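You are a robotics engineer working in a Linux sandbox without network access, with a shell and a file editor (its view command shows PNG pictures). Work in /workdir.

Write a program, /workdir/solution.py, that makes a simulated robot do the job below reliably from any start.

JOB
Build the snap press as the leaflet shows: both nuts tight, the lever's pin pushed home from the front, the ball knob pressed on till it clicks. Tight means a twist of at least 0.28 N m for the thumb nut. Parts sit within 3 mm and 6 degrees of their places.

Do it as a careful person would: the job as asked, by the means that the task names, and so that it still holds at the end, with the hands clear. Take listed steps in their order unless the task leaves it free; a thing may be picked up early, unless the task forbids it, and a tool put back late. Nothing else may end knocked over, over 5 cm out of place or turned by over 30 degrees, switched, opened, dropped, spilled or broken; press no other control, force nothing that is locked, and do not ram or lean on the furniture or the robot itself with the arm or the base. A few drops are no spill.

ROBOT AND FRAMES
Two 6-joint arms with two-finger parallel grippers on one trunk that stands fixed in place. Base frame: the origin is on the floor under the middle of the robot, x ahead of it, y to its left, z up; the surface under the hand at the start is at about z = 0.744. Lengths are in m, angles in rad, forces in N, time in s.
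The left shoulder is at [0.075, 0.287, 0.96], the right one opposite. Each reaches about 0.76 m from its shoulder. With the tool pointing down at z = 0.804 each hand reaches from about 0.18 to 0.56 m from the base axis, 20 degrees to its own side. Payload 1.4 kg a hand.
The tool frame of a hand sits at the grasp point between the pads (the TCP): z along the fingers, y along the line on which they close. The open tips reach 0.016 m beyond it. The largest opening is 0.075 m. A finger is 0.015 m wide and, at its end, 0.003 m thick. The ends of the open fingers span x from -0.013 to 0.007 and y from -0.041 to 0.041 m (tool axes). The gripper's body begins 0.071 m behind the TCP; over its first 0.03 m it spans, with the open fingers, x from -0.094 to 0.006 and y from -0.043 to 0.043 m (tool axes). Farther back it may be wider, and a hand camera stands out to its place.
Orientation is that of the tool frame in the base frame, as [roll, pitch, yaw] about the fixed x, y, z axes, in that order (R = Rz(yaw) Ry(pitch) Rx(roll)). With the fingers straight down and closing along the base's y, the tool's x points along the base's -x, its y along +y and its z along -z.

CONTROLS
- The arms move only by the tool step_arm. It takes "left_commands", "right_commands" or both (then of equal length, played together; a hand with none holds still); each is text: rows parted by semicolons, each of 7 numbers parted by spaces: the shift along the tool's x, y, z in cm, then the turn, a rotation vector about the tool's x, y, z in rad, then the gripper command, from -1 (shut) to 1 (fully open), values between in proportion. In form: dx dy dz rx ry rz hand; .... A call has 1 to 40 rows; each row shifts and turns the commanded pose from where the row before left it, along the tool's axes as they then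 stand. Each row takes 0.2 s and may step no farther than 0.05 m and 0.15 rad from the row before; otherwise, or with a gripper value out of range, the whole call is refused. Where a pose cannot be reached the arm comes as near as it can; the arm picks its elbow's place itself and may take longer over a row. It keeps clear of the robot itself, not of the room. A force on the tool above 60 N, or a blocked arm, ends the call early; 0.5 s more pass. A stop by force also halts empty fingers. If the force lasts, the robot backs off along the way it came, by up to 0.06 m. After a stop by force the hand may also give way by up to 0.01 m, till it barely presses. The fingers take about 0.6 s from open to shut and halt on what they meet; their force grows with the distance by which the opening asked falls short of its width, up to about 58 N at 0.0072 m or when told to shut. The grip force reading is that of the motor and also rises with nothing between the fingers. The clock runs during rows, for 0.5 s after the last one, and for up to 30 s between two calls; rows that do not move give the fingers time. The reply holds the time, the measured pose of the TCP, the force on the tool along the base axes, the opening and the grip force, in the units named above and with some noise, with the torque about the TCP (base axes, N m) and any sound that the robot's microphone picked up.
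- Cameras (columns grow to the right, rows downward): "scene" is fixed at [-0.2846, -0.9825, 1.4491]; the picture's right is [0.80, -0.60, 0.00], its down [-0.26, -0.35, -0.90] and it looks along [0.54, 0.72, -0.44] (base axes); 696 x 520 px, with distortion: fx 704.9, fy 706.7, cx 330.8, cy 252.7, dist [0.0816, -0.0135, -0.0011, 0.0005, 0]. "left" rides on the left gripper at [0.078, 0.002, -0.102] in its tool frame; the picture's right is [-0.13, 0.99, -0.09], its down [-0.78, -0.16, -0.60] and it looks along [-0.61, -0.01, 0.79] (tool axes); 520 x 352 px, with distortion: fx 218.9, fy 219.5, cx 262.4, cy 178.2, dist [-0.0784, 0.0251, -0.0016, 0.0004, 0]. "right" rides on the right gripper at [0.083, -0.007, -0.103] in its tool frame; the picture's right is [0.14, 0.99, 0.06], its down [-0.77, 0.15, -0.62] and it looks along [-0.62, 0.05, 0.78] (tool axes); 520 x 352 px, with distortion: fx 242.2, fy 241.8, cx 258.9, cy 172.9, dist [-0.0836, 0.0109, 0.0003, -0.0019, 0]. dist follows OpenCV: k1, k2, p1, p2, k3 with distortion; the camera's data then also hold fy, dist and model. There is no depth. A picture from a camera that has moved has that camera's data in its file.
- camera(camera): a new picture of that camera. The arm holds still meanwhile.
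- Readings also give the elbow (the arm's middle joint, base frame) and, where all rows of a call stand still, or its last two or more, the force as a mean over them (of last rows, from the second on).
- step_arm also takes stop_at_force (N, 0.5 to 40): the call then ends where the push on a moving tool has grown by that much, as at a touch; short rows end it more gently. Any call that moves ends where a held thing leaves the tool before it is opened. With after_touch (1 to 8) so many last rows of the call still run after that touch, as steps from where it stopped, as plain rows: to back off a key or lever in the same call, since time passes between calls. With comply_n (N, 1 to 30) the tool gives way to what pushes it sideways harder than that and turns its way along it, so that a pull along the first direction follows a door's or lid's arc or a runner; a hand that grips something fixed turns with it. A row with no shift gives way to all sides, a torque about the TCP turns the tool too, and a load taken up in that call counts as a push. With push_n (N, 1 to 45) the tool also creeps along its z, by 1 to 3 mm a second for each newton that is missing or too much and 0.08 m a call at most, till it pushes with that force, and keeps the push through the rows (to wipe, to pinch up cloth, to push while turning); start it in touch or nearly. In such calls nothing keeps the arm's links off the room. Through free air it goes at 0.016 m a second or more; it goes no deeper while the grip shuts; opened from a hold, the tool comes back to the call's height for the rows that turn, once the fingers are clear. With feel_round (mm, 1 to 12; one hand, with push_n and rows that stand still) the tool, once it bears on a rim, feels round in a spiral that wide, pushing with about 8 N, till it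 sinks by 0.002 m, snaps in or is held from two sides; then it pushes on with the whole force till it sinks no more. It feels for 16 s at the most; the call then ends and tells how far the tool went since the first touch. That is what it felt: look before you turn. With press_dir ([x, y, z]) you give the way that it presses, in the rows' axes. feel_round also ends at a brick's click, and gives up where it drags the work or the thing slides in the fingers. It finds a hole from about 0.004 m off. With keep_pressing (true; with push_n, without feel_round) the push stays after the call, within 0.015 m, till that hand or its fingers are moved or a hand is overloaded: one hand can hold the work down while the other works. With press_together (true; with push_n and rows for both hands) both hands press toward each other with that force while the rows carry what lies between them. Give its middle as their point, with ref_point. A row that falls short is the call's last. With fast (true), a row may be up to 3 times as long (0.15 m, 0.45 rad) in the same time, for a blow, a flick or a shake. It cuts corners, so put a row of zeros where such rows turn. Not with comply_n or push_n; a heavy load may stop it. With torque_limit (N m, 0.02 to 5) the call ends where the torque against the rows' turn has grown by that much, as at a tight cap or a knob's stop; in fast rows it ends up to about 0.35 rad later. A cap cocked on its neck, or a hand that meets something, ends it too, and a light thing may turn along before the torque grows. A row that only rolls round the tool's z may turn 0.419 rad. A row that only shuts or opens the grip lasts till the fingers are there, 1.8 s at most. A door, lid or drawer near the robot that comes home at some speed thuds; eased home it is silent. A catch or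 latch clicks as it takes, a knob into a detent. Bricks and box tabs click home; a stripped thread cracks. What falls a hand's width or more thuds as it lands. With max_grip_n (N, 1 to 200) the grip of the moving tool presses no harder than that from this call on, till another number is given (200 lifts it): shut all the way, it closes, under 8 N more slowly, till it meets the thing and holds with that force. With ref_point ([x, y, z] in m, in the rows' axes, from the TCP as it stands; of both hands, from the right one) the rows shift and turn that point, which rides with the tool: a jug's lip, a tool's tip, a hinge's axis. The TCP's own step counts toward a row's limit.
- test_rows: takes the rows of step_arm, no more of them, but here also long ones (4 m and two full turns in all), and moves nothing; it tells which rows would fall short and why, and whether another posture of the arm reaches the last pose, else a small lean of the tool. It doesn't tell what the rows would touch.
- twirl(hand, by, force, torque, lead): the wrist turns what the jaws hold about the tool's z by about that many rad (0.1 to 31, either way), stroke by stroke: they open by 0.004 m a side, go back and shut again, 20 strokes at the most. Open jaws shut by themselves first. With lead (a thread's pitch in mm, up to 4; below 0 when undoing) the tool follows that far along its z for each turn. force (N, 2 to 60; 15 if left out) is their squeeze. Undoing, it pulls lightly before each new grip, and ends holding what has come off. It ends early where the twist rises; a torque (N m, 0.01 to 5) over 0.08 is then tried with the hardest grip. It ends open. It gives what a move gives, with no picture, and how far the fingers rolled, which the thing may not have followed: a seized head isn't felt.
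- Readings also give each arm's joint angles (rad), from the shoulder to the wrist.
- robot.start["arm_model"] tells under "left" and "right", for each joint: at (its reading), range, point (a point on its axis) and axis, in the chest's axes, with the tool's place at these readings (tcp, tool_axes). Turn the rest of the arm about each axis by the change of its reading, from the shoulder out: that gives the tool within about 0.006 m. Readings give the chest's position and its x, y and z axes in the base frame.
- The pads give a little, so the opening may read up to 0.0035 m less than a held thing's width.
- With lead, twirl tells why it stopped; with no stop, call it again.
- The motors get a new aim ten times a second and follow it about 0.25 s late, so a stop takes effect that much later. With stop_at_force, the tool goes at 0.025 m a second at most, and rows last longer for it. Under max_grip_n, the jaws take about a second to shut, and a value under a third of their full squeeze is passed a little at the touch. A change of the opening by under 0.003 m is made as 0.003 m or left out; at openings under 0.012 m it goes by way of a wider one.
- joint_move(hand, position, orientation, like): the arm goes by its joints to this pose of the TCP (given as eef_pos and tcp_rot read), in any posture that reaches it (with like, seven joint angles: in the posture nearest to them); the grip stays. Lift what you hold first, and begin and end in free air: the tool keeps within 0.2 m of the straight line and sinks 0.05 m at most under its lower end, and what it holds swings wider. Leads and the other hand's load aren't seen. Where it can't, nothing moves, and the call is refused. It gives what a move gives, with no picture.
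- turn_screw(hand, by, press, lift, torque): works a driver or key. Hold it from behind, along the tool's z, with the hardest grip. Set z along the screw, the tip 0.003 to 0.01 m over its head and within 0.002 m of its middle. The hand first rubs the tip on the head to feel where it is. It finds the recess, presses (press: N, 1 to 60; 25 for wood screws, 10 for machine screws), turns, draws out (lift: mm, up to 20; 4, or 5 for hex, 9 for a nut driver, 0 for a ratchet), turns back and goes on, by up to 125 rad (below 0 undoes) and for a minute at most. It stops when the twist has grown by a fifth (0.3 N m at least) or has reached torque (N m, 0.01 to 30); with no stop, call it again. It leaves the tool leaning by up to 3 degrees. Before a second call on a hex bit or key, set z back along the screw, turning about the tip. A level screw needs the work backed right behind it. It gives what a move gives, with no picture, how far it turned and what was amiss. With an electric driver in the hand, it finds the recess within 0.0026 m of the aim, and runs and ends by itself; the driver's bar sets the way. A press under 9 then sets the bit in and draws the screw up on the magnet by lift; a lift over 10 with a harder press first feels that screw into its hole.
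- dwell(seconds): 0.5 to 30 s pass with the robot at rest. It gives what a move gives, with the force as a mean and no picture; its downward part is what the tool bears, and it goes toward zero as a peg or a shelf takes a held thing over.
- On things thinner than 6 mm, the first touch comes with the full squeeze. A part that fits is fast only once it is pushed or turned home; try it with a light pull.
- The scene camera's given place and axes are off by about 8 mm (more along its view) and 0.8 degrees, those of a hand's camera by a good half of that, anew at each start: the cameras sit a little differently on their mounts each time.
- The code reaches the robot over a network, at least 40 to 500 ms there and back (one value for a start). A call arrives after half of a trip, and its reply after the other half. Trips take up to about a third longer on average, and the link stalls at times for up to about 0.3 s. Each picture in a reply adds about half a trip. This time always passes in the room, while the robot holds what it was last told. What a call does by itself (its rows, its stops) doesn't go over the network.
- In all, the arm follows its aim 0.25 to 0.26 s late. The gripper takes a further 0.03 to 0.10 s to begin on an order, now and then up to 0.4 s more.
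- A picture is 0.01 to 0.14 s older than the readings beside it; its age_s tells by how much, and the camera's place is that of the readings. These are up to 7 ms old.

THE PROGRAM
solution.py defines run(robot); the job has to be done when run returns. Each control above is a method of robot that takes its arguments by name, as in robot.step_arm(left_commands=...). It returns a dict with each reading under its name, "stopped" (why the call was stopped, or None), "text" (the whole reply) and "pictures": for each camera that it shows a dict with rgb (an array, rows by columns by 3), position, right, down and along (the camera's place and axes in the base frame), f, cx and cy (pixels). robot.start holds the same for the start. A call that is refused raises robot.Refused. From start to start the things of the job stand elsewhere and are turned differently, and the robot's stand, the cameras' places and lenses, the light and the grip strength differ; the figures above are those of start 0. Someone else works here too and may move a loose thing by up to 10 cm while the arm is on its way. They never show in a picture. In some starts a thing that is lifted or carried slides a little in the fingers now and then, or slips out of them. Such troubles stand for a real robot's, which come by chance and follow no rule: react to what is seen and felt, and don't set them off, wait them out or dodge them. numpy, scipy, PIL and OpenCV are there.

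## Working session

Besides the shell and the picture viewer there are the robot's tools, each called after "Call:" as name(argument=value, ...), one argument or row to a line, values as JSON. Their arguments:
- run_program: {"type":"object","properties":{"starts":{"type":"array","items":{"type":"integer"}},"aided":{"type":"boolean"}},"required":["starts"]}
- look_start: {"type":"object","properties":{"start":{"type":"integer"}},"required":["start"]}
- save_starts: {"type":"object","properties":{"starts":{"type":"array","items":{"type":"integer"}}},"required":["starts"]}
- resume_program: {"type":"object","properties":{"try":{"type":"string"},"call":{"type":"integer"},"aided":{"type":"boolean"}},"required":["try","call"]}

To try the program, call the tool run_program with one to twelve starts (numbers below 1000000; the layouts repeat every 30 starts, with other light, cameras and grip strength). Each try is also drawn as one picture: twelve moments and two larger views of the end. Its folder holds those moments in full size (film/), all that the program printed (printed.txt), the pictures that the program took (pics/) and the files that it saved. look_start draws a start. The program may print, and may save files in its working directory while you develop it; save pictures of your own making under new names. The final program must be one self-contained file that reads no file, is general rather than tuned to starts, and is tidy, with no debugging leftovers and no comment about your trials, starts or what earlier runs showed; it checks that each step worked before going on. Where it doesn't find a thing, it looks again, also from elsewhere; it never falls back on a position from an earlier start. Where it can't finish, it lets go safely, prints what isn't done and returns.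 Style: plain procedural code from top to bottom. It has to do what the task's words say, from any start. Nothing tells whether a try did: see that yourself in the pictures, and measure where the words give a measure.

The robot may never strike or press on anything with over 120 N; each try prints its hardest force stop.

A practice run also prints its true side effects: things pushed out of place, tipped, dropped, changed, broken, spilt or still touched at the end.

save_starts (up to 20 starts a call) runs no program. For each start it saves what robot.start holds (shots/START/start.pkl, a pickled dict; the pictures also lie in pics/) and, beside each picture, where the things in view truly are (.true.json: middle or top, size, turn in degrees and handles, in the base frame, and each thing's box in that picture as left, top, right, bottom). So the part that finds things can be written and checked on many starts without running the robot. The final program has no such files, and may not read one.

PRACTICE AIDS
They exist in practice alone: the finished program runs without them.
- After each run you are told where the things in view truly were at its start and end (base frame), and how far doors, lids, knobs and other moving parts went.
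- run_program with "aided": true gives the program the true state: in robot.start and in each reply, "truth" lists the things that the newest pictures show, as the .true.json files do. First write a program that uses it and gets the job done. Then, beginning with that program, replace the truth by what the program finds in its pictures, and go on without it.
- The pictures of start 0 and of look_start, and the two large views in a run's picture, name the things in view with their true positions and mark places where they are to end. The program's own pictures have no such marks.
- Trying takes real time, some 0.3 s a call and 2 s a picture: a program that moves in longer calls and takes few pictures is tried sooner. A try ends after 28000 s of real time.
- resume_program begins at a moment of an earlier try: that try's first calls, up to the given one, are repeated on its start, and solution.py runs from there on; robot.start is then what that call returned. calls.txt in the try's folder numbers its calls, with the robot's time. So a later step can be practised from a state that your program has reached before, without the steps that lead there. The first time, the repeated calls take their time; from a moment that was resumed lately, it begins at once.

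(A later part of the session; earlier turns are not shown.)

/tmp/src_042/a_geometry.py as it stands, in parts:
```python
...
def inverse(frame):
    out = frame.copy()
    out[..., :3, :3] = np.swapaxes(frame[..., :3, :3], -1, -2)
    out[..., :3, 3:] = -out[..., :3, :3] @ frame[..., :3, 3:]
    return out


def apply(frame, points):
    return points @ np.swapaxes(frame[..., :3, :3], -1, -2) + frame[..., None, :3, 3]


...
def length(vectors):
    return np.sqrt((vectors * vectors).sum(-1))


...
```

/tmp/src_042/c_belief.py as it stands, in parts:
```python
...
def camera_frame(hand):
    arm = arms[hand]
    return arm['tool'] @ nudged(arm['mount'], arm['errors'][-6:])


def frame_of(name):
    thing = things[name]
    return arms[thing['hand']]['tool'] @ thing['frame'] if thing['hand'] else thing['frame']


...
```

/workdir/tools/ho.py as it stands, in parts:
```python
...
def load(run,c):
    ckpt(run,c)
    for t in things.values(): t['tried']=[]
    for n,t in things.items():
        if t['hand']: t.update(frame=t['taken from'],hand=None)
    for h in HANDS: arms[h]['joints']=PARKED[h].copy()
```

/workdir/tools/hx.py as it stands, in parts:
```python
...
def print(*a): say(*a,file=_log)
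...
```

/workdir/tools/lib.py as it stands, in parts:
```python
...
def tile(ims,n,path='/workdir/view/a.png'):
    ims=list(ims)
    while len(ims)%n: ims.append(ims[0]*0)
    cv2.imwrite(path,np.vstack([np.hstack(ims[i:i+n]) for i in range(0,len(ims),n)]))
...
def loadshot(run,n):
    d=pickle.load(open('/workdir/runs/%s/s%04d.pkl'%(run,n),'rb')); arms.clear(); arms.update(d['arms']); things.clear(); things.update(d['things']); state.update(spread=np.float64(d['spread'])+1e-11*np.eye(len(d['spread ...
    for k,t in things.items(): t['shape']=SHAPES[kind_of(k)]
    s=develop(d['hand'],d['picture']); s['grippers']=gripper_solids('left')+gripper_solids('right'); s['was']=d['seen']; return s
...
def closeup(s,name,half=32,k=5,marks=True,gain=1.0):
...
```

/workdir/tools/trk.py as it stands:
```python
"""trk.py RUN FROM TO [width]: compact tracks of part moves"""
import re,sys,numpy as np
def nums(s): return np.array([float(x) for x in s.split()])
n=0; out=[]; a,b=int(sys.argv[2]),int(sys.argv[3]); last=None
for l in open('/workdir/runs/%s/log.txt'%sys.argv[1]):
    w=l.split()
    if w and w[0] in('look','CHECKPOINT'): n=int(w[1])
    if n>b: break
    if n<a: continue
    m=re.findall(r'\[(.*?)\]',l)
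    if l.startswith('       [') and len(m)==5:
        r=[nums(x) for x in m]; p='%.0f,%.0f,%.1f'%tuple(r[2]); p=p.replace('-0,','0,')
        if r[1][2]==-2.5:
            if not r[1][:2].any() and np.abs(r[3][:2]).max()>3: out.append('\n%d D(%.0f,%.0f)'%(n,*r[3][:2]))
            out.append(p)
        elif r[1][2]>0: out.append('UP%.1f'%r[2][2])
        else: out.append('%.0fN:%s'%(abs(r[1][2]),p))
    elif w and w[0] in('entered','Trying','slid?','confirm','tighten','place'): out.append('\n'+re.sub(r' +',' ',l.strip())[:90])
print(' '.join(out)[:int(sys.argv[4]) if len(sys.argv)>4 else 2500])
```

```bash
cd /workdir; sed -n 38,80p tools/lib.py; for s in 70 75; do awk '/CHECKPOINT.*10 pin/{f=1} f' runs/043_start$s/log.txt | grep -B2 "  place" | grep "look" | head -8| cut -c1-100; done; python tools/trk.py 043_start75 800 870 900; python tools/trk.py 043_start70 1185 1215 700; awk '/CHECKPOINT.*10 pin/{f=1} f' runs/043_start70/log.txt | grep -B3 "  place" | grep "^       \[" | head -8 | tr -s ' '
```

```text
def ckpt(run,n):
    a,t,s=pickle.load(open('/workdir/runs/%s/c%d.pkl'%(run,n),'rb')); arms.clear(); arms.update(a); things.clear(); things.update(t); state.update(s)
    for k,t in things.items(): t['shape']=SHAPES[kind_of(k)]
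def picture(path):
    p=json.load(open(path[:-4]+'.json')); p['rgb']=cv2.imread(path)[:,:,::-1]; return p
def loadshot(run,n):
    d=pickle.load(open('/workdir/runs/%s/s%04d.pkl'%(run,n),'rb')); arms.clear(); arms.update(d['arms']); things.clear(); things.update(d['things']); state.update(spread=np.float64(d['spread'])+1e-11*np.eye(len(d['spread'])),readings=d['readings'])
    for k,t in things.items(): t['shape']=SHAPES[kind_of(k)]
    s=develop(d['hand'],d['picture']); s['grippers']=gripper_solids('left')+gripper_solids('right'); s['was']=d['seen']; return s
def replay(run,c,ns):
    """loads checkpoint c and gives the saved shots ns with cameras by that belief"""
    D=[pickle.load(open(f,'rb')) for f in sorted(glob.glob('/workdir/runs/%s/s0*.pkl'%run)+glob.glob('/workdir/runs/%s/s1*.pkl'%run)) if int(f[-8:-4]) in ns]
    ckpt(run,c); out=[]; now=state['readings']
    for d in D: take_readings(d['readings']); out.append(develop(d['hand'],d['picture']))
    take_readings(now); refit(out,['base']); return out
def dots(s,names,k=.6):
    im=cv2.resize(np.uint8(np.clip(s['rgb'][:,:,::-1],0,255)),None,fx=k,fy=k,interpolation=cv2.INTER_AREA)
    for nm in names:
        _,px,_,ok=outline(things[nm]['shape']['edges'],inverse(s['camera'])@frame_of(nm),things[nm]['size'],s['f'])
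        for u in px[ok]: cv2.circle(im,tuple(np.clip(u*k,-9,999).astype(int).tolist()),0,(0,0,255),-1)
    return np.ascontiguousarray(im[::-1,::-1])
def after(run,n0,ns):
    """belief as after shot n0; then develops the shots ns as if taken now"""
    loadshot(run,n0); out=[]
    for n in ns:
        d=pickle.load(open('/workdir/runs/%s/s%04d.pkl'%(run,n),'rb')); take_readings(d['readings']); out.append(develop(d['hand'],d['picture']))
    return out
def closeup(s,name,half=32,k=5,marks=True,gain=1.0):
    s['camera']=camera_frame(s['hand']); t=things[name]
    c=apply(inverse(s['camera'])@frame_of(name),t['shape']['middle'][None]*MM)[0]; c=(c[:2]/c[2]*s['f']+CANVAS/2)
    c=s.setdefault('focus',np.clip(c.round().astype(int),half,CANVAS-half))
    im=cv2.resize(np.uint8(np.clip(255*(np.maximum(s['rgb'][c[1]-half:c[1]+half,c[0]-half:c[0]+half,::-1],0)/255*gain)**.7,0,255)),None,fx=k,fy=k,interpolation=cv2.INTER_CUBIC)
    e=visible_edges(s,t['shape']['edges'],frame_of(name),t['size'],all_bodies())
    if marks and len(e):
        for a in outline(e,inverse(s['camera'])@frame_of(name),t['size'],s['f'])[1]: cv2.circle(im,tuple(np.round(((a-c+half+.5)*k-.5)*8).astype(int).tolist()),7,(0,255,255),-1,cv2.LINE_AA,3)
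    return np.ascontiguousarray(im[::-1,::-1])
   look 1210 l he72 sp56 nu39 lo33 gu73 di79 fe71
   look 1211 r ba56 he59 sp69 sp66 nu67 nu66 ra49 gu62 di51 fe76
   look 1213 l he69 sp59 nu52 lo34 gu66 di79 fe73
   look 1214 r ba54 he62 sp66 sp69 nu74 nu71 ra54 gu64 di51 fe76
   look 1216 l he70 sp58 nu47 lo36 gu68 di81 fe73
   look 1217 r ba55 he63 sp69 sp68 nu71 nu71 ra53 gu63 di53 fe76
   look 1219 l he69 sp62 nu47 lo32 gu67 di81 fe72
   look 1220 r ba56 he60 sp67 sp69 nu73 nu68 ra53 gu62 di52 fe75
   look 833 r ba43 he59 sp67 sp66 nu48 nu84 ra55 gu54 di55 fe68
   look 846 r ba49 he59 sp67 sp67 nu69 nu88 ra59 gu51 di51 fe71
   look 855 r ba52 he57 sp68 sp68 nu59 nu88 ra58 gu51 di55 fe71
   look 870 r ba51 he59 sp71 sp70 nu60 nu88 ra57 gu52 di54 fe70
   look 885 r ba50 he60 sp68 sp68 nu68 nu88 ra57 gu50 di57 fe70
   look 894 r ba47 he55 sp62 sp64 nu66 nu88 lo22 ra58 gu55 di56 fe70
   look 901 r ba46 he57 sp62 sp70 nu76! nu88 lo19 ra61 gu55 di57 fe72
   look 904 r ba50 he57 sp68 sp67 nu75 nu88 lo25 ra55 gu54 di54 fe68

slid? lever [0.55 0.38] [0.56 0.56] 0N:2,2,25.0 
820 D(0,5) -1,1,17.8 -1,3,11.5 
entered lever 1 0N:0,-1,8.2 0N:-2,-2,7.5 2N:0,0,7.0 3N:0,0,7.5 4N:0,0,7.4 0N:-2,-2,6.9 
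slid? lever [0.66 0.38] [0.62 0.57] 
place [-1. -0.3 6.7 -1.2 0.4 -0.1] 0N:-1,0,6.9 2N:0,0,5.8 3N:1,1,6.1 4N:0,0,5.8 6N:0,-2,4.3 0N:1,-1,4.0 2N:0,0,3.5 3N:0,-1,4.3 4N:0,1,3.9 6N:0,-1,2.6 0N:1,-1,2.4 
slid? lever [0.66 0.26] [0.56 0.53] 
place [ 0.7 -1.2 5.3 -0.2 0.5 0.8] 0N:1,-1,5.2 2N:0,-2,4.7 3N:0,-1,5.2 4N:-2,-1,5.5 6N:0,-3,3.6 0N:1,-1,2.9 0N:1,-1,3.2 
slid? lever [0.66 0.2 ] [0.53 0.54] 
place [ 0.9 0.8 7.6 -5.4 -0.8 0.2] 0N:1,-1,8.7 2N:1,0,7.5 3N:0,0,8.5 4N:-1,1,8.1 6N:-1,-2,5.8 0N:2,0,5.4 2N:1,0,5.0 3N:0,0,5.7 4N:0,1,5.7 6N:-1,-2,4.0 0N:1,0,3.3 2N:1,-1,2.8 0N:-1,0,3.8 
slid? lever [0.64 0.28] [0.56 0.66] 
place [ 1.6 1.7 8.6 -4.3 -4.1 1.1] 0N:2,1,8.2 2N:1,2,7.3 3N:2,1,7.5 4N:0,1,6.1 0N:0,0,6.3 2N:1,1,5.2 3N:1,1,5.1
0N:0,7,24.1 
1197 D(0,5) -4,2,18.3 -1,4,13.7 0N:0,3,5.4 
entered lever 1 0N:0,2,0.4 0N:0,2,0.6 
place [-0.7 3.3 0.4 0.2 0.1 0.6] 0N:-1,1,0.7 
place [-0.3 2.4 0.9 0.3 0.3 0.4] 0N:0,2,0.1
 [0. 0. 0.] [0. 0. 0.] [0.1 2. 0.6] [0.3 0.2 0.1] [ 1.1 -0.3 -1.5]
 [ 0. -0.8 -0.2] [0. 0. 0.] [-1. 1.3 0.7] [0.4 0.4 0.1] [-2.5 1. -1.7]
 [ 0. -1.6 -0.5] [0. 0. 0.] [-0.2 2.1 0.1] [0.4 0.3 0.4] [-1.4 2.5 -0.3]
 [ 0. -2.4 -0.6] [0. 0. 0.] [-0.5 2. 0.3] [0.4 1.1 0.4] [-1.1 2.6 0.3]
 [ 0. -3.2 -0.7] [0. 0. 0.] [-0.4 2.5 0.5] [0.4 0.7 0.4] [ 0. 1.9 -0.2]
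 [ 0. -4. -0.8] [0. 0. 0.] [-0.4 2.5 -0.3] [0.3 0.9 0.6] [-0.8 3.3 0.1]
 [ 0. -4.8 -0.8] [0. 0. 0.] [-0.5 2.8 -0. ] [0.3 1. 0.6] [-1.2 2.4 -0.9]
 [ 0. -5.6 -0.8] [0. 0. 0.] [-0.5 2.8 -0. ] [0.3 1.2 0.8] [0.5 2.6 0.8]
```

```bash
cd /workdir/tools; python - <<'E'
from lib import *
ims=[]
for run,ns in (('043_start70',(1219,1220)),('043_start75',(832,833))):
    for n in ns:
        s=loadshot(run,n); s['camera']=camera_frame(s['hand'])
        c=apply(inverse(s['camera'])@frame_of('lever'),np.array([[0,.03,0]]))[0]; s['focus']=np.clip((c[:2]/c[2]*s['f']+CANVAS/2).round().astype(int),100,CANVAS-100)
        ims.append(closeup(s,'lever',100,3,gain=1.3))
tile(ims,2)
E
```

```text
(no output)
```

View /workdir/view/a.png

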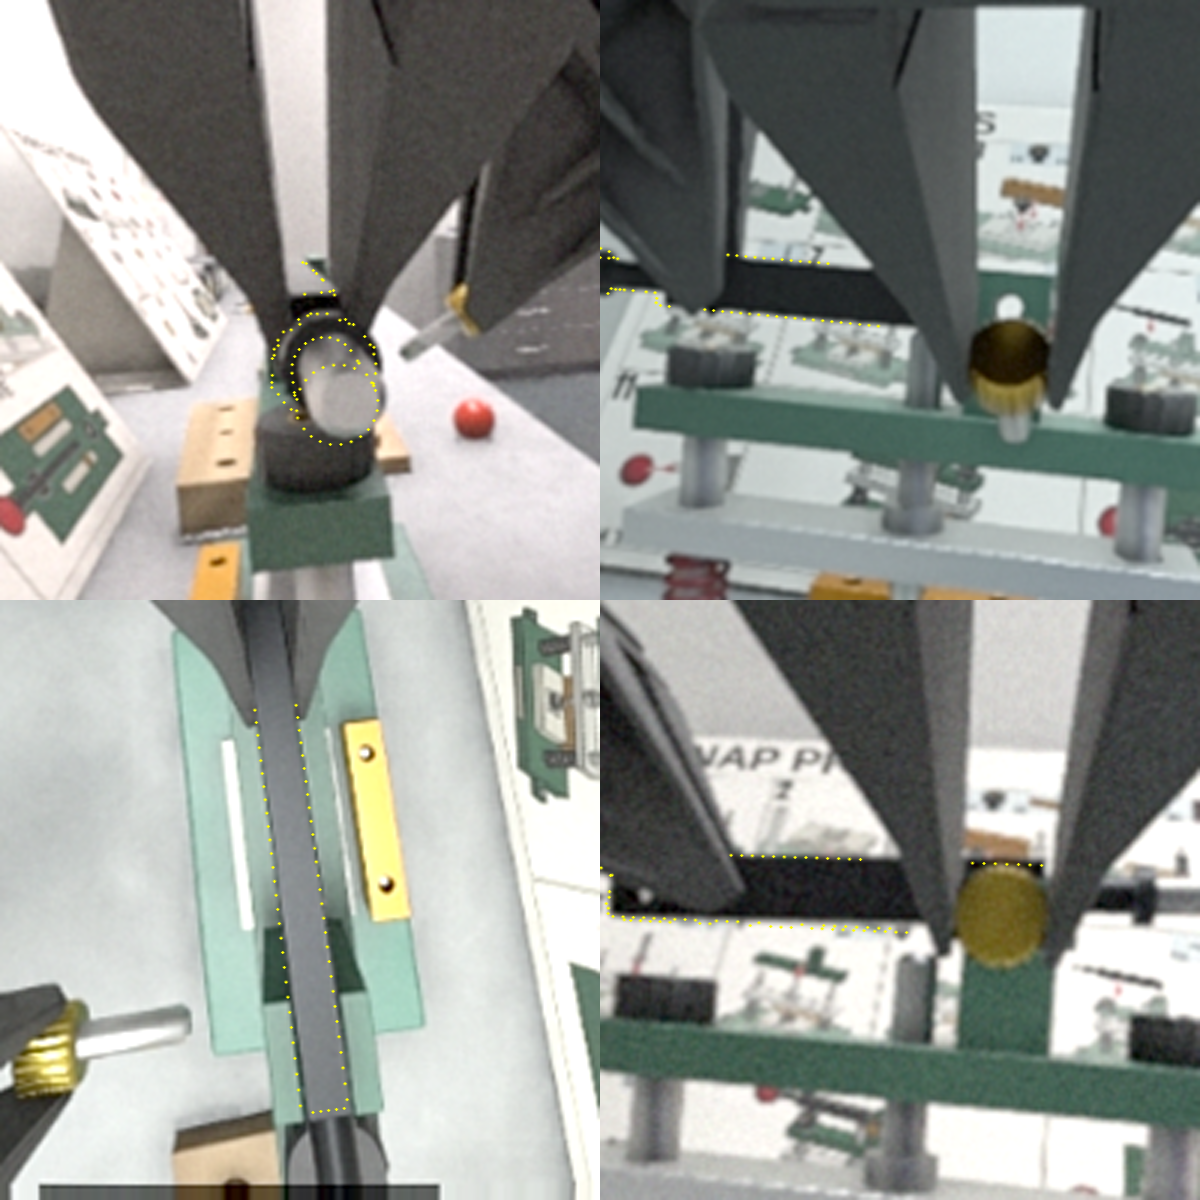

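```bash
cd /workdir; cat src/d_vision.py src/e_search.py; sed -n 100,127p src/b_shapes.py
```

```text
# ---------------------------------------------------------------- pictures

CANVAS = np.array([580, 390])
MIRROR = np.diag([1.0, -1, 1, 1])
ANCHORS = ('base', 'head')


def develop(hand, picture):
    """Undoes the distortion and works out the edges and colours of a picture."""
    lens = np.array([[picture['f'], 0, picture['cx']], [0, picture['fy'], picture['cy']], [0, 0, 1]])
    ideal = np.array([[picture['f'], 0, CANVAS[0] / 2], [0, picture['f'], CANVAS[1] / 2], [0, 0, 1]])
    maps = cv2.initUndistortRectifyMap(lens, np.array(picture['dist']), None, ideal, tuple(CANVAS), cv2.CV_32FC1)
    rgb = cv2.remap(np.float32(picture['rgb']), *maps, cv2.INTER_CUBIC, borderMode=cv2.BORDER_REPLICATE)
    valid = cv2.remap(np.ones(picture['rgb'].shape[:2], np.uint8), *maps, cv2.INTER_NEAREST)
    shot = dict(hand=hand, f=picture['f'], rgb=rgb, camera=camera_frame(hand), readings=state['readings'], seen={})
    shot['valid'] = cv2.erode(valid, np.ones((9, 9)), borderValue=0)
    shot['clear'] = cv2.erode(np.uint8(depth_map(shot, gripper_solids(hand)) > 0.5), np.ones((9, 9))) * shot['valid']
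    rgb = np.maximum(rgb, 0) * (120 / np.median(rgb[shot['clear'] > 0][::7] + 1, axis=0))
    grey = rgb @ np.float32([0.3, 0.59, 0.11])
    red, green, blue = np.moveaxis(np.log(cv2.GaussianBlur(rgb, (0, 0), 1) + 8), 2, 0)
    plain = ramp(np.abs(red - green) + np.abs(green - blue), 0.5, 0.25)
    light = green - np.log(cv2.medianBlur(np.uint8(np.minimum(grey * 0.7, 255)), 81) / np.float32(0.7) + 8)
    shot['colours'] = dict(
        green=ramp(green - red, 0.12, 0.3), red=ramp(red - green, 0.5, 0.8) * ramp(green - blue, 1.0, 0.6),
        yellow=ramp(green - blue, 0.4, 0.9), wood=ramp(red - blue, 0.25, 0.5) * ramp(red - green, 0.8, 0.55),
        white=ramp(light, 0.05, 0.35) * plain, paper=ramp(grey, 110, 160) * plain, steel=plain,
        dark=ramp(np.maximum(red, green) - np.log(128), -0.3, -0.8))
    return with_image(shot, cv2.GaussianBlur(np.dstack([grey, 0.7 * (rgb[..., 0] - grey), 0.5 * (rgb[..., 2] - grey)]), (0, 0), 0.5))


def with_image(shot, image):
    smooth = cv2.GaussianBlur(image, (0, 0), 0.7)
    gx, gy = cv2.Sobel(smooth, -1, 1, 0) / 8, cv2.Sobel(smooth, -1, 0, 1) / 8
    xx, xy, yy = (gx * gx).sum(2), (gx * gy).sum(2), (gy * gy).sum(2)
    return dict(shot, image=image, lines=np.dstack([xx - yy, 2 * xy]) * (shot['valid'] / (xx + yy + 16))[..., None])


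def coils_filled(shot, frame):
    """The picture with the gaps shut between the coils of a spring that has this frame in the camera's axes."""
    ends = apply(frame, np.outer((0.022, 0.028), EZ))
    half = np.clip(np.diff(ends[:, :2] / ends[:, 2:], axis=0)[0] * shot['f'] / 2, -10, 10).round().astype(int)
    stroke = cv2.line(np.zeros((21, 21), np.uint8), (10 - half).tolist(), (10 + half).tolist(), 1)
    return with_image(shot, cv2.morphologyEx(shot['image'] * np.float32([0.6, -1.5, 1]), cv2.MORPH_OPEN, stroke))


def ramp(values, none, full):
    return np.float32(np.clip((values - none) / (full - none), 0, 1))


def sample(image, pixels, method=cv2.INTER_LINEAR):
    return cv2.remap(image, np.float32(np.clip(pixels, -50, 1000)), None, method)


def gripper_solids(hand):
    tool, half = arms[hand]['tool'], shift(y=arms[hand]['width'] / 2)
    return [(PALM, tool, 1), (FINGER, tool @ half, 1), (FINGER, tool @ MIRROR @ half, 1)]


def depth_behind(eye, points, bodies, grown=-0.15):
    """How far points lie behind the first of the bodies (solids, frame, size), these being grown by some mm."""
    free = np.ones(len(points))
    for solids, frame, size in bodies:
        local = apply(inverse(frame), np.vstack([eye, points])) / (size * MM)
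        start, rays = local[0], local[1:] - local[0]
        for planes, centre, projector, radius in solids:
            origin, course = (start - centre) @ projector, rays @ projector
            a, b = (course * course).sum(1), course @ origin
            root = np.sqrt(np.maximum(b * b - a * (origin @ origin - (radius + grown) ** 2), 0))
            if root.any():
                rates = planes[:, :3] @ rays.T + 1e-9
                crossing = (grown - planes[:, :3] @ start - planes[:, 3])[:, None] / rates
                enter = np.maximum(np.where(rates < 0, crossing, 0).max(0), (-b - root) / a)
                leave = np.minimum(np.where(rates > 0, crossing, 1).min(0), (-b + root) / a)
                free = np.where(enter < np.minimum(leave, free), enter, free)
    return (1 - free) * length(points - eye)


def depth_map(shot, bodies):
    columns, rows = np.meshgrid(np.arange(2, CANVAS[0], 5), np.arange(2, CANVAS[1], 5))
    rays = np.c_[(np.c_[columns.ravel(), rows.ravel()] - CANVAS / 2) / shot['f'], np.ones(rows.size)]
    depth = 1 - depth_behind(shot['camera'][:3, 3], apply(shot['camera'], rays), bodies, 1) / length(rays)
    return np.float32(depth).reshape(rows.shape).repeat(5, 0).repeat(5, 1)


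def outline(edges, frame, size, f):
    """Projects edges by frames in the camera's axes: points, pixels, normals, and which face the camera."""
    rotation, size = np.swapaxes(frame[..., :3, :3], -1, -2), np.float32(size * MM)[..., None]
    points, tangents = apply(frame, edges[:, :3] * size[..., None]), edges[:, 3:6] @ rotation
    towards = -(points @ frame[..., :3, :3])
    facing = ((towards * edges[:, 6:9]).sum(-1) >= 0) | ((towards * edges[:, 9:12]).sum(-1) >= 0)
    if edges[:, 12].any():
        sideways, radius = np.cross(tangents, points), edges[:, 12] * size
        points = points + sideways * (radius / np.sqrt(np.maximum((sideways * sideways).sum(-1) - radius ** 2, 1e-5)))[..., None]
    flat = points[..., :2] / np.maximum(points[..., 2:], 0.02)
    normals = unit(tangents[..., :2] - flat * tangents[..., 2:])[..., ::-1] * np.float32([1, -1])
    return points, flat * f + np.float32(CANVAS / 2), normals, facing & (points[..., 2] > 0.03)


def doubled(normals):
    return np.stack([normals[..., 0] ** 2 - normals[..., 1] ** 2, 2 * normals[..., 0] * normals[..., 1]], -1)


def visible_edges(shot, edges, frame, size, bodies):
    camera = shot['camera']
    points, pixels, normals, shown = outline(edges, inverse(camera) @ frame, size, shot['f'])
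    shown &= sample(shot['valid'], pixels[None], cv2.INTER_NEAREST)[0] > 0
    if shown.any():
        sight = camera[:3, 3], apply(camera, points[shown])
        shown[shown] = np.maximum(depth_behind(*sight, bodies), depth_behind(*sight, shot['grippers'], 1.2)) < 1.2 * MM
    cells = np.c_[pixels // 3, doubled(normals) > 0.5][shown] @ [4000, 4, 2, 1]
    return edges[shown][np.sort(np.unique(cells, return_index=True)[1])][:260]


def all_bodies(without=()):
    return [(things[name]['shape']['solids'], frame_of(name), things[name]['size']) for name in present() if name not in without]


def nearest_edges(shot, pixels, normals, reach):
    """How far along its normal each pixel is from an edge in the picture, and how clear that edge is."""
    steps = np.arange(-reach - 1, reach + 1.01, 0.5)
    across = pixels[:, None] + steps[:, None] * normals[:, None]
    along = (normals[:, ::-1] * [1, -1])[:, None]
    profile = sum(sample(shot['image'], across + k * along, cv2.INTER_CUBIC) for k in (-1, 0, 1)) / 3
    slope = length(profile[:, 2:] - profile[:, :-2])
    before, here, after, steps = slope[:, :-2], slope[:, 1:-1], slope[:, 2:], steps[2:-2]
    clarity = ((here > before) & (here >= after) & (here > 2.5)) * here / (here + 5)
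    best = np.arange(len(pixels)), (clarity * np.exp(-(steps / reach) ** 2)).argmax(1)
    return (steps + 0.25 * np.clip((before - after) / np.minimum(before - 2 * here + after, -1e-6), -1, 1))[best], clarity[best]


def fit_edges(shot, edges, frame, size, spread):
    """The step of a frame (camera's axes) and size that lays the edges on the picture's; its weight; the share that fits."""
    def project(step):
        moved = nudged(frame, step)
        points, pixels, normals, _ = outline(edges, moved, size * (1 + step[6]), shot['f'])
        offsets = (points - moved[:3, 3])[:, None]
        motion = np.hstack([np.eye(3) + 0 * offsets, np.cross(np.eye(3), offsets), offsets]) / points[:, None, 2:]
        return pixels, normals, shot['f'] * motion[..., :2] - (pixels - CANVAS / 2)[:, None] * motion[..., 2:]

    root = np.linalg.cholesky(spread + 1e-11 * np.eye(7))
    best = np.zeros(7)
    pixels, normals, flow = project(best)
    scatter = np.sqrt(np.einsum('nik,ij,njk->', flow, spread, flow) / len(flow) / 2)
    if scatter > 1.2:
        tries = 1.2 * RANDOM.normal(size=(int(min(200 * scatter, 2000)), 7))
        for blur in np.geomspace(min(scatter / 2 + 0.5, 5), 1, 5):
            lines = sample(cv2.GaussianBlur(shot['lines'], (0, 0), blur), pixels[:120] + np.tensordot(tries @ root.T, flow[:120], (1, 1)))
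            merit = (lines * doubled(normals[:120])).sum(2).mean(1) - 0.001 * (tries * tries).sum(1)
            tries = np.tile(tries[np.argsort(-merit)[:10]], (30, 1))
            tries[10:] += RANDOM.normal(size=(290, 7)) * 0.6 * blur / scatter
        best = tries[0]
    for reach in (3, 2, 1.5):
        pixels, normals, flow = project(root @ best)
        offsets, clarity = nearest_edges(shot, pixels, normals, reach)
        slopes = (flow * normals[:, None]).sum(2)
        rows = slopes @ root
        wanted = offsets + rows @ best
        for tolerance in (reach, reach / 2, 0.6):
            agree = clarity / (1 + ((wanted - rows @ best) / tolerance) ** 2) ** 2
            weights = agree / (0.3 ** 2 * (1 + len(agree) / 30))
            best = np.linalg.solve((rows.T * weights) @ rows + np.eye(7), (rows.T * weights) @ wanted)
    share = np.mean(clarity * (np.abs(wanted - rows @ best) < 0.7))
    return root @ best, (slopes.T * weights) @ slopes, (slopes.T * weights) @ wanted, share


def fuse_fit(slopes, weight, pull, flaws=np.zeros(7)):
    """Flaws are what the fit may be off by however sharp the edges are."""
    damping = np.linalg.inv(np.eye(7) + weight * flaws ** 2)
    values, vectors = np.linalg.eigh(damping @ weight)
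    values = np.sqrt(np.maximum(values, 1e-3))
    fuse((vectors * values).T @ slopes, damping @ pull @ vectors / values, 1.0)


def fit_fingers(shot):
    """Corrects the camera's mount by the outline of the empty fingers."""
    hand = shot['hand']
    tool, camera = arms[hand]['tool'], camera_frame(hand)
    rims = [(FINGER_RIM + EY * arms[hand]['width'] / MM / 2) * [1, side, 1] for side in (-1, 1)]
    edges = np.vstack([line(a, b) for rim in rims for a, b in [*zip(rim, rim[1:]), rim[:2], rim[:2]]])
    slopes = in_axes_of(camera) @ (tool_slopes(hand, tool[:3, 3]) - camera_slopes(hand, tool[:3, 3]))
    _, weight, pull, share = fit_edges(shot, edges, inverse(camera) @ tool, 1, slopes @ state['spread'] @ slopes.T)
    if share > 0.6:
        fuse_fit(slopes, weight, pull)
    return share


def is_anchor(shot, name):
    """Whether a picture that shows the thing out of place tells of the arm rather than of the thing."""
    return name in ANCHORS and things[name]['built'] and shot['seen'].get('base', 0) <= 0.4


def fit_thing(shot, name):
    """Fits a thing to a picture. Gives the share of its edges that fit, or None if too few are in view."""
    thing, frame, hand = things[name], frame_of(name), shot['hand']
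    camera = shot['camera'] = camera_frame(hand)
    edges = visible_edges(shot, thing['shape']['edges'], frame, thing['size'], all_bodies())
    if len(edges) < max(16, 0.07 * len(thing['shape']['edges'])):
        return None
    slopes = in_axes_of(camera) @ (slopes_of(name) - camera_slopes(hand, frame[:3, 3]))
    pixels = outline(edges, inverse(camera) @ frame, thing['size'], shot['f'])[1]
    distance, flaw = length(frame[:3, 3] - camera[:3, 3]), 0.001 + 0.25 / length(pixels.std(0))
    flaws = np.r_[distance * np.array([0.0006, 0.0006, flaw]), flaw, flaw, flaw, 2 * flaw]
    spread = slopes @ state['spread'] @ slopes.T + np.diag(flaws ** 2)
    slots = arms[hand]['slots'][PLAY][1:] if is_anchor(shot, name) else thing['slots'][:6]
    jolt = slopes[:, slots] * (doubt_of(1.5, 1.5, 1, 1) if thing['hand'] or is_anchor(shot, name) else doubt_of(1.5, 0.2, 0.2, 1))[:6]
    view = coils_filled(shot, inverse(camera) @ frame) if kind_of(name) == 'spring' else shot
    near, wide = [fit_edges(view, edges, inverse(camera) @ frame, thing['size'], spread + more) for more in (0, jolt @ jolt.T)]
    jolted = wide[3] > max(near[3], 0.4) + 0.07
    step, weight, pull, share = wide if jolted else near
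    if jolted:
        state['spread'][slots, slots] += np.linalg.solve(slopes[:6, slots], step[:6]) ** 2 + doubt_of(0.3, 0.3, 0.2, 0.2)[:6] ** 2
    if share > (0.3 if thing['hand'] == hand else 0.4):
        fuse_fit(slopes, weight, pull, flaws)
        shot['camera'] = camera_frame(hand)
    shot['seen'][name] = share
    shot.setdefault('jolted', {})[name] = jolted
    return share


# ---------------------------------------------------------------- finding things

# How each kind may rest on the table (mm), and by how much its height, tilt and size may differ from that.
LYING = turn(EX, 90)
SEARCH_ROUNDS = ((3.5, 0.6, 40), (2.8, 0.7, 25), (2, 0.6, 16), (1.6, 0.45, 10), (1.3, 0.3, 7), (1, 0.2, 4), (0.8, 0.15, 3), (0.7, 0.08, 1))
ALIKE = {'yellow': 'wood'}
RESTS = {
    'base': ([pose()], (0.012, 3, 3, 0)),
    'leaflet': ([pose()], (0, 0, 0, 0.03)),
    'rack': ([pose()], (0.002, 0, 0, 0)),
    'peg board': ([pose()], (0.002, 0, 0, 0)),
    'parts board': ([pose()], (0.002, 0, 0, 0.05)),
    'other board': ([pose()], (0.002, 0, 0, 0.05)),
    'die table': ([shift(z=2)], (0.004, 3, 3, 0)),
    'fence': ([pose(), shift(z=8) @ turn(EY, 90)], (0.002, 2, 2, 0)),
    'guide bar': ([shift(z=18), pose()], (0.003, 2, 1, 0)),
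    'head': ([shift(z=9), shift(z=18) @ turn(EY, 90), shift(z=18) @ turn(EY, -90)], (0.008, 7, 4, 0)),
    'lever': ([shift(z=27), shift(z=9), shift(z=23) @ turn(EY, 90), shift(z=6) @ turn(EY, 90)], (0.003, 3, 2, 0)),
    'knob': ([pose()], (0.002, 0, 0, 0)),
    'lower die': ([shift(z=9) @ turn(EX, 68), shift(z=11) @ turn(EX, 180)], (0.003, 8, 0, 0)),
    'spring': ([pose(), shift(z=10) @ LYING], (0.004, 2, 2, 0)),
    'nut': ([pose(), shift(z=13) @ LYING], (0.004, 2, 2, 0)),
    'ram': ([shift(z=10) @ turn(EX, 94)], (0.003, 5, 0, 0)),
    'pin': ([shift(z=9) @ LYING], (0.003, 6, 0, 0)),
}


def prepare_search(shot, colour):
    """Marks what the known things hide, and which edges and colour they account for."""
    unlike = [name for name, thing in things.items() if thing['shape']['colour'] not in (colour, 'paper', ALIKE.get(colour))]
    shot['new colour'] = shot['colours'][colour] * np.where(depth_map(shot, all_bodies(unlike)) < 0.99, np.float32(0.5), 1)
    shot['depth'] = depth_map(shot, all_bodies() + shot['grippers']) * shot['clear']
    known = np.zeros(CANVAS[::-1], np.uint8)
    for name in present():
        frame, size = inverse(shot['camera']) @ frame_of(name), things[name]['size']
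        _, pixels, _, facing = outline(things[name]['shape']['edges'], frame, size, shot['f'])
        known[tuple(np.clip(pixels[facing].round(), 0, CANVAS - 1).astype(int).T[::-1])] = 1
    shot['new lines'] = shot['lines'] * (1 - np.float32(0.7) * cv2.dilate(known, np.ones((5, 5))))[..., None]


def in_the_open(points):
    """Whether points lie above the table and outside the easels of the leaflets, whose drawings look like the parts."""
    free = np.ones(points.shape[:-1], bool)
    for name in {'leaflet 1', 'leaflet 2'} & set(present()):
        x, y, z = np.moveaxis(apply(inverse(frame_of(name)), points) / (things[name]['size'] * MM), -1, 0)
        free &= (z > -3) & ((x < 0.57 * z + 3) | (np.abs(y) > 210))
    return free


def likeness(kind, shots, frames, sizes, blur=None, count=60):
    """How well a kind, set at each of the frames, agrees with the pictures in colour and (given a blur) in edges."""
    form, frames = SHAPES[kind], np.float32(frames)
    inside, edges = np.float32(form['inside'][:count // 6] * MM), np.float32(form['edges'][:count])
    colour, colour_count, lines, line_count = 0, 0.5 * len(inside), 0, 0.4 * len(edges)
    for shot in shots:
        seen_as = np.float32(inverse(shot['camera'])) @ frames
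        points = apply(seen_as, inside)
        pixels = points[..., :2] / np.maximum(points[..., 2:], 0.02) * shot['f'] + np.float32(CANVAS / 2)
        shown = points[..., 2] < sample(shot['depth'], pixels, cv2.INTER_NEAREST) + 0.015
        if not shown.any():
            continue
        colour += (sample(shot['new colour'], pixels) * shown).sum(1)
        colour_count += shown.sum(1)
        if blur:
            points, pixels, normals, shown = outline(edges, seen_as, sizes, shot['f'])
            shown &= points[..., 2] < sample(shot['depth'], pixels, cv2.INTER_NEAREST) + 0.015
            lines += ((sample(cv2.GaussianBlur(shot['new lines'], (0, 0), blur), pixels) * doubled(normals)).sum(2) * shown).sum(1)
            line_count += shown.sum(1)
    return (0.15 + 0.85 * colour / colour_count) * (lines / line_count if blur else 1) * in_the_open(apply(frames, inside)).mean(1) ** 4


def search(kind, shots, low, high, level, size, yaws=range(0, 360, 12), height=None, tumbled=False):
    """The frame, size and likeness of the best match of a kind in a rectangle. Tumbled, it may lie aslant on other things."""
    rests, (rise, roll, pitch, growth) = RESTS[kind]
    if height:
        rests, rise, roll, pitch = [shift(z=height)], 0.001, 0, 0
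    middle = pose(SHAPES[kind]['middle'] * MM)
    rests = scaled(np.array(rests), size) @ middle
    rests[:, :2, 3] = 0
    spots = shift(*RANDOM.uniform(low, high, (int(np.prod(np.subtract(high, low)) * 25000) + 200, 2)).T, level)
    if tumbled:
        tops = depth_behind(spots[0, :3, 3] + 20 * EZ, spots[:, :3, 3], all_bodies(('leaflet 1', 'leaflet 2')))
        spots, rise, roll, pitch = spots @ shift(z=tops * RANDOM.choice((0.5, 1), len(tops))), 0.008, 15, 15
    merit = likeness(kind, shots, spots @ turn(EZ, RANDOM.choice(yaws, len(spots))) @ rests[0] @ inverse(middle), size)
    spots = spots[best_apart(merit, spots[:, :2, 3] / 0.008, min(3000 // len(yaws), 400))]
    spot, yaw = grid(range(len(spots)), yaws)
    frames = spots[spot] @ turn(EZ, yaw) @ rests[np.maximum(RANDOM.integers(-1, len(rests), len(spot)), 0)]
    sizes, kept = np.full(len(frames), size), 0
    swing = min(0.008 / (length(SHAPES[kind]['high'] - SHAPES[kind]['low']) * MM / 2), 0.2)
    for blur, spread, count in SEARCH_ROUNDS:
        noise = RANDOM.normal(size=(len(frames), 7)) * [0.008, 0.008, rise, roll * DEG, pitch * DEG, swing, growth] * spread
        noise[:kept] = 0
        frames = nudged(frames, noise[:, :6] * [1, 1, 1, 0, 0, 1]) @ pose(rotvec=noise[:, 3:6] * [1, 1, 0])
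        frames[kept::7] = nudged(frames[kept::7], np.r_[np.zeros(5), np.pi * (len(yaws) > 20)])
        frames[kept:] = frames[kept:] @ shift(y=RANDOM.standard_cauchy(len(frames) - kept).clip(-10, 10) * 0.003 * spread)
        sizes = np.clip(sizes + noise[:, 6], size - 3 * growth, size + 3 * growth)
        merit = likeness(kind, shots, frames @ inverse(middle), sizes, blur, int(np.clip(220 / blur, 60, 220)))
        best = best_apart(merit, np.c_[frames[:, :2, 3] / 0.015, frames[:, :3, 1] * 5, frames[:, 2, 0] * 1.5], count)
        frames, sizes, kept = np.tile(frames[best], (800 // count, 1, 1)), np.tile(sizes[best], 800 // count), len(best)
    if not roll:
        frames[0, 2, 3] = level + rests[0, 2, 3]
    return frames[0] @ inverse(middle), sizes[0], merit.max()


def find(name, shots, low, high, **options):
    """Sets a thing at its best match in a rectangle, given from the middle of the base; gives the likeness."""
    base, kind = things['base'], kind_of(name)
    if name in things:
        things[name]['lost'] = True
    for shot in shots:
        prepare_search(shot, SHAPES[kind]['colour'])
    middle = base['frame'][:2, 3]
    _, roll, _, growth = RESTS[kind][1]
    frame, size, merit = search(kind, shots, middle + low, middle + high, table_height(), 0.98 if growth else base['size'], **options)
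    slopes = slopes_of('base', frame[:3, 3])
    slopes[6] *= not growth
    doubt = doubt_of(2, 0.3, 1, 0) if 'height' in options else doubt_of(3, 2 * (roll > 0), 0.4 * roll, 2, growth / 2)
    believe(name, frame, size, slopes, doubt_of(3, 3, 5, 5) if options.get('tumbled') else doubt)
    return merit


def find_base(hand, shots):
    """Finds the base while the arm's errors are still unknown, and takes their first measure from it."""
    found = []
    for shot in shots:
        shot['depth'], shot['new lines'], shot['new colour'] = np.float32(shot['clear']), shot['lines'], shot['colours']['green']
        found.append(search('base', [shot], (0.3, -0.2), (0.62, 0.32), 0.74, 0.97, yaws=(-9, -3, 3, 9)) + (shot,))
    frame, size, merit, shot = max(found, key=lambda entry: entry[2])
    if merit < 0.07:
        return False
    seen_as = inverse(shot['camera']) @ frame
    if 'base' not in things:
        believe('base', shift(*frame[:2, 3], 0.74), size, np.zeros((7, len(state['spread']))), doubt_of(50, 8, 0, 6, 0.03))
    now = state['readings']
    take_readings(shot['readings'])
    frame = camera_frame(hand) @ scaled(seen_as, things['base']['size'] / size / MM)
    slopes = slopes_of('base') - camera_slopes(hand, frame[:3, 3])
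    slopes[:3] -= np.outer(frame[:3, 3] - camera_frame(hand)[:3, 3], slopes[6])
    fuse(slopes[:6], difference(frame, frame_of('base')), doubt_of(3, 3, 1.5, 1.5)[:6])
    found = (fit_thing(shot, 'base') or 0) > 0.4
    take_readings(now)
    return found


                       ([], box((-26, 26), (-42, 42), (0, 14))[1]), window(14.5, (0, 14)), painted=4),
    'lower die': shape('dark', rod(11, (0, 11)), rod(5.75, (-13, 0)), bore(8, (5, 11.3)), bore(4.6, (5, 11.3))),
    'fence': shape('yellow', box((-8, 8), (-42, 42), (0, 27)), bore(3.3, (0, 27), (0, 28, 0)), bore(3.3, (0, 27), (0, -28, 0))),
    'spring': shape('red', rod(10.2, (0, 50)), bore(7.7, (0, 50))),
    'guide bar': shape('white', box((-15, 15), (-88, 88), (0, 12)), bore(6.4, (0, 12)), *[bore(7.5, (0, 12), at) for at in POSTS]),
    'ram': shape('steel', rod(6, (8, 62)), rod(10, (0, 8)), rod(6, (-26, 0))),
    'head': shape('green', box((-15, 15), (-88, 88), (0, 14)), box((5.5, 12), (-37, -13), (14, 58)),
                  box((-12, -5.5), (-37, -13), (14, 58)), box((-5.5, 5.5), (-37, -13), (14, 37)),
                  bore(6.4, (0, 14)), bore(4.1, (-12, 12), PIVOT, EX), *[bore(4.4, (0, 14), at) for at in POSTS]),
    'nut': shape('dark', rod(13.4, (0, 13)), bore(5.9, (0, 13)), bore(4.3, (0, 13))),
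    'lever': shape('dark', box((-5, 5), (-9, 110), (-9, 9)), bore(4.2, (-5, 5), axis=EX),
                   rod(5, (110, 133), axis=EY), rod(8, (133, 138), axis=EY), rod(5, (138, 158), axis=EY), painted=3),
    'pin': shape('yellow', rod(8.75, (0, 13.4)), rod(3.8, (-27, 0))),
    'knob': shape('red', ball(16.6, 13.8), bore(9.2, (0,)), bore(5.4, (0,))),
    'rack': shape('wood', box((-28, 28), (-84, 84), (0, 36))),
    'peg board': shape('wood', box((-26, 26), (-108, 108), (0, 13.5))),
    'parts board': shape('wood', box((-114, 114), (-73, 73), (0, 6)), box((-114, 114), (43, 52.5), (6, 17.5)),
                         box((-114, 114), (-52.5, -43), (6, 17.5))),
    'other board': shape('wood', box((-57, 57), (-57, 57), (0, 13.5)), (box((-46, 46), (-46, 46), (13.5, 42))[0], [])),
    'leaflet': shape('paper', prism(apply(EASEL, np.transpose(grid((0, 308), (-214, 214), (-3, 0))))),
                     (box((6, 200), (-214, 214), (0, 6))[0], [line(*ends) for ends in apply(EASEL, np.array(PRINTED))])),
}
FINGER_RIM = np.array([(6.5, 0, 16), (6.5, 2.7, 16), (6.5, 5.3, 2), (6.5, 6.9, -8), (6.5, 10.4, -18), (6.5, 15.5, -30)])
FINGER = prism([(6, 0, 16), (-6, 0, 16), (6, 3, 16), (-6, 3, 16), (-50, 0, -45), (-50, 21, -45),
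                (10, 0, -62), (10, 27, -62), (-56, 0, -62), (-56, 27, -62)])[0]
PALM = box((-94, 11), (-52, 52), (-190, -59))[0]
```

```bash
cd /workdir; for r in 043_start75 041_start49; do echo $r; grep -n "lever" runs/$r/log.txt | head -9 | cut -c1-130; grep "^   look.* le[0-9]" runs/$r/log.txt | sed -E 's/^ *look ([0-9]+) (.).* le([0-9]+).*/\1\2:\3/' | tr '\n' ' ' | cut -c1-500; echo; done
```

```text
043_start75
13:confirm lever [0.46 0.19 0.38 0.4 ] [-147.2  113.7  -38.4    2.8    6.7  112.9]
20:find_near lever [0.1  0.12 0.16 0.18 0.14] [0.427 0.446 0.77 ] [ 0.447 -0.042  0.894]
21:confirm lever [0.62] [-191.2  100.3  -31.6   19.   -17.   110.3]
23:confirm lever [0.4] [-191.2  100.   -31.5   18.4  -17.7  110.2]
25:find_near lever [0.12 0.13 0.14 0.14 0.19] [0.445 0.433 0.75 ] [0.438 0.268 0.858]
26:confirm lever [0.46 0.21 0.33] [-171.1  110.9  -48.2   52.9   -1.4  104.6]
28:find_near lever [0.15 0.14 0.19 0.15 0.16] [0.428 0.446 0.753] [0.278 0.278 0.92 ]
29:confirm lever [0.62 0.46 0.59 0.61] [-191.6   98.1  -36.4    0.4    6.3  114.6]
31:confirm lever [0.54] [-191.6   98.4  -35.7    0.2    5.9  114.3]
68l:43 73l:27 112r:30 166r:45 189l:52 191l:58 193l:51 197l:46 334r:43 338l:47 340l:45 344l:48 417r:33 470r:44 511r:34 514l:44 640r:40 779l:56 781l:58 787l:61 801l:48 803l:47 807l:52 

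041_start49
13:confirm lever [0.17 0.24 0.38 0.28 0.24] [-18.4 -47.  -36.5  -7.2   2.2  -5.4]
20:find_near lever [0.06 0.06 0.13 0.08 0.1 ] [0.334 0.37  0.76 ] [-0.793  0.143  0.592]
21:confirm lever [0.66 0.52] [-174.    43.3  -37.   -77.7   16.6  141.2]
23:confirm lever [0.47] [-169.9   43.7  -30.2  -81.4   16.4  137.6]
472:find_near lever [0.15 0.17 0.16 0.18 0.14] [0.248 0.284 0.795] [ 0.725 -0.296  0.622]
473:confirm lever [0.28] [-118.8  265.6  -85.6   63.1  -36.6  148.9]
475:find_near lever [0.11 0.21 0.17 0.1  0.18] [0.334 0.37  0.763] [0.022 0.023 1.   ]
476:confirm lever [0.63 0.68 0.63] [ -30.2  348.8 -116.5    0.9    0.7  173.6]
478:confirm lever [0.64] [ -30.   348.8 -116.2    0.4    0.8  173.6]
30l:48 32l:47 36l:48 70l:18 72l:33 74l:20 78l:27 109r:35 148r:64 207r:53 258l:62 259r:39 305l:30 307l:42 311l:46 381r:36 432r:49 473r:39 764l:65 766l:62 773l:56 880r:62 887r:63 889r:65 893r:60 927r:59 935r:68 937r:71 941r:59 963r:21 965r:41 967r:51 973r:43 995r:44 997r:46 999r:43 1003r:41 1037r:42 1056l:16 1057r:23 1061l:9 1062r:15 1072l:21 1073r:15 1083l:20 1084r:19 1094l:17 1095r:16 1105l:20 1106r:15 1116l:23 1117r:16 1126l:24 1139l:29 1140r:16 1144l:25 1145r:10 1155l:24 1156r:7 1166l:23 1167r
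```

```bash
cd /workdir/tools; python - <<'E'
from lib import *
import re
for d in sorted(glob.glob('/workdir/runs/04[013]_*')):
    P=[[float(x) for x in re.findall(r'\[(.*?)\]',l)[0].split()] for l in open(d+'/log.txt') if l.startswith('   place')]
    e=[l.split()[-1] for l in open(d+'/log.txt') if l.startswith('entered pin')]
    if P: P=np.array(P); print(d[-11:].replace('_start',''),len(P),'y',P[:,1].min(),'z',P[:,2].min(),'last',P[-1,1:3],'pin',','.join(e),end=' | ')
best=[]
for run in ('043_start63','043_start67','043_start72'):
    for f in sorted(glob.glob('/workdir/runs/%s/s0[4-7]*.pkl'%run)):
        n=int(f[-8:-4]); d=pickle.load(open(f,'rb'))
        if d['seen'].get('head',0)<.5 or d['things']['lever']['hand'] or d['things']['head']['hand']: continue
        a=d['arms'][d['hand']]; eye=apply(inverse(d['things']['head']['frame']),(a['tool']@a['mount'])[None,:3,3])[0]-(0,-.035,.047)
        best.append((-eye[1]/length(eye)**2,run,n))
ims=[]
for _,run,n in sorted(best)[::-1][:12:2]:
    s=loadshot(run,n); s['camera']=camera_frame(s['hand'])
    c=apply(inverse(s['camera'])@frame_of('head'),np.array([[0,-.03,.04]]))[0]; s['focus']=np.clip((c[:2]/c[2]*s['f']+CANVAS/2).round().astype(int),60,CANVAS-60)
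    ims.append(closeup(s,'head',60,3,gain=1.2))
tile(ims,3)
E
```

```text
04035 1 y 0.2 z 0.6 last [0.2 0.6] pin 1 | 04039 3 y 0.6 z -0.1 last [ 0.6 -0.1] pin 1 | 04043 1 y -0.2 z 0.4 last [-0.2  0.4] pin 1 | 04044 8 y 0.6 z 0.2 last [1.  0.5] pin 1 | 04045 8 y 0.5 z 0.4 last [3.  0.8] pin 1 | 04046 9 y -1.0 z 0.2 last [-0.3  0.2] pin 3 | 04050 1 y -0.3 z -0.4 last [-0.3 -0.4] pin 1 | 04053 2 y 0.2 z 0.4 last [0.2 0.4] pin 1 | 04130 2 y 0.6 z -0.3 last [ 0.6 -0.2] pin 2 | 04137 5 y -0.9 z 0.0 last [-0.9  0. ] pin 1 | 04140 5 y 0.2 z 0.4 last [0.2 0.6] pin 1 | 04148 6 y -0.2 z 0.7 last [-0.1  0.8] pin 1 | 04149 8 y -3.4 z 11.0 last [-3.2 11.3] pin 1 | 04152 4 y 0.2 z 0.0 last [0.3 0. ] pin 1 | 04154 6 y 0.1 z 0.6 last [0.1 0.9] pin 1 | 04156 2 y -0.1 z 0.4 last [-0.   0.4] pin 1 | 04157 1 y 0.4 z 0.1 last [0.4 0.1] pin 1 | 04158 4 y -1.0 z 0.2 last [-0.7  0.4] pin 1 | 04164 8 y 1.2 z 0.0 last [1.2 0.4] pin 1 | 04166 8 y -1.7 z -1.4 last [1.  0.4] pin 1 | 04363 2 y 0.4 z 0.2 last [0.4 0.2] pin 1 | 04365 1 y -0.0 z 0.4 last [-0.   0.4] pin 1 | 04367 1 y 0.2 z 0.6 last [0.2 0.6] pin 1 | 04368 11 y 0.7 z -0.2 last [1.5 0.3] pin 6,2 | 04369 2 y -0.5 z 0.1 last [-0.5  0.1] pin 1 | 04370 16 y 2.2 z -0.1 last [3.4 0.3] pin  | 04371 2 y -0.2 z 0.3 last [-0.2  0.3] pin 1 | 04372 2 y -0.3 z 0.5 last [-0.3  0.5] pin 1 | 04374 2 y 0.2 z -0.0 last [ 0.2 -0. ] pin 1 | 04375 9 y -1.2 z 3.6 last [2.2 7.5] pin  | 
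```

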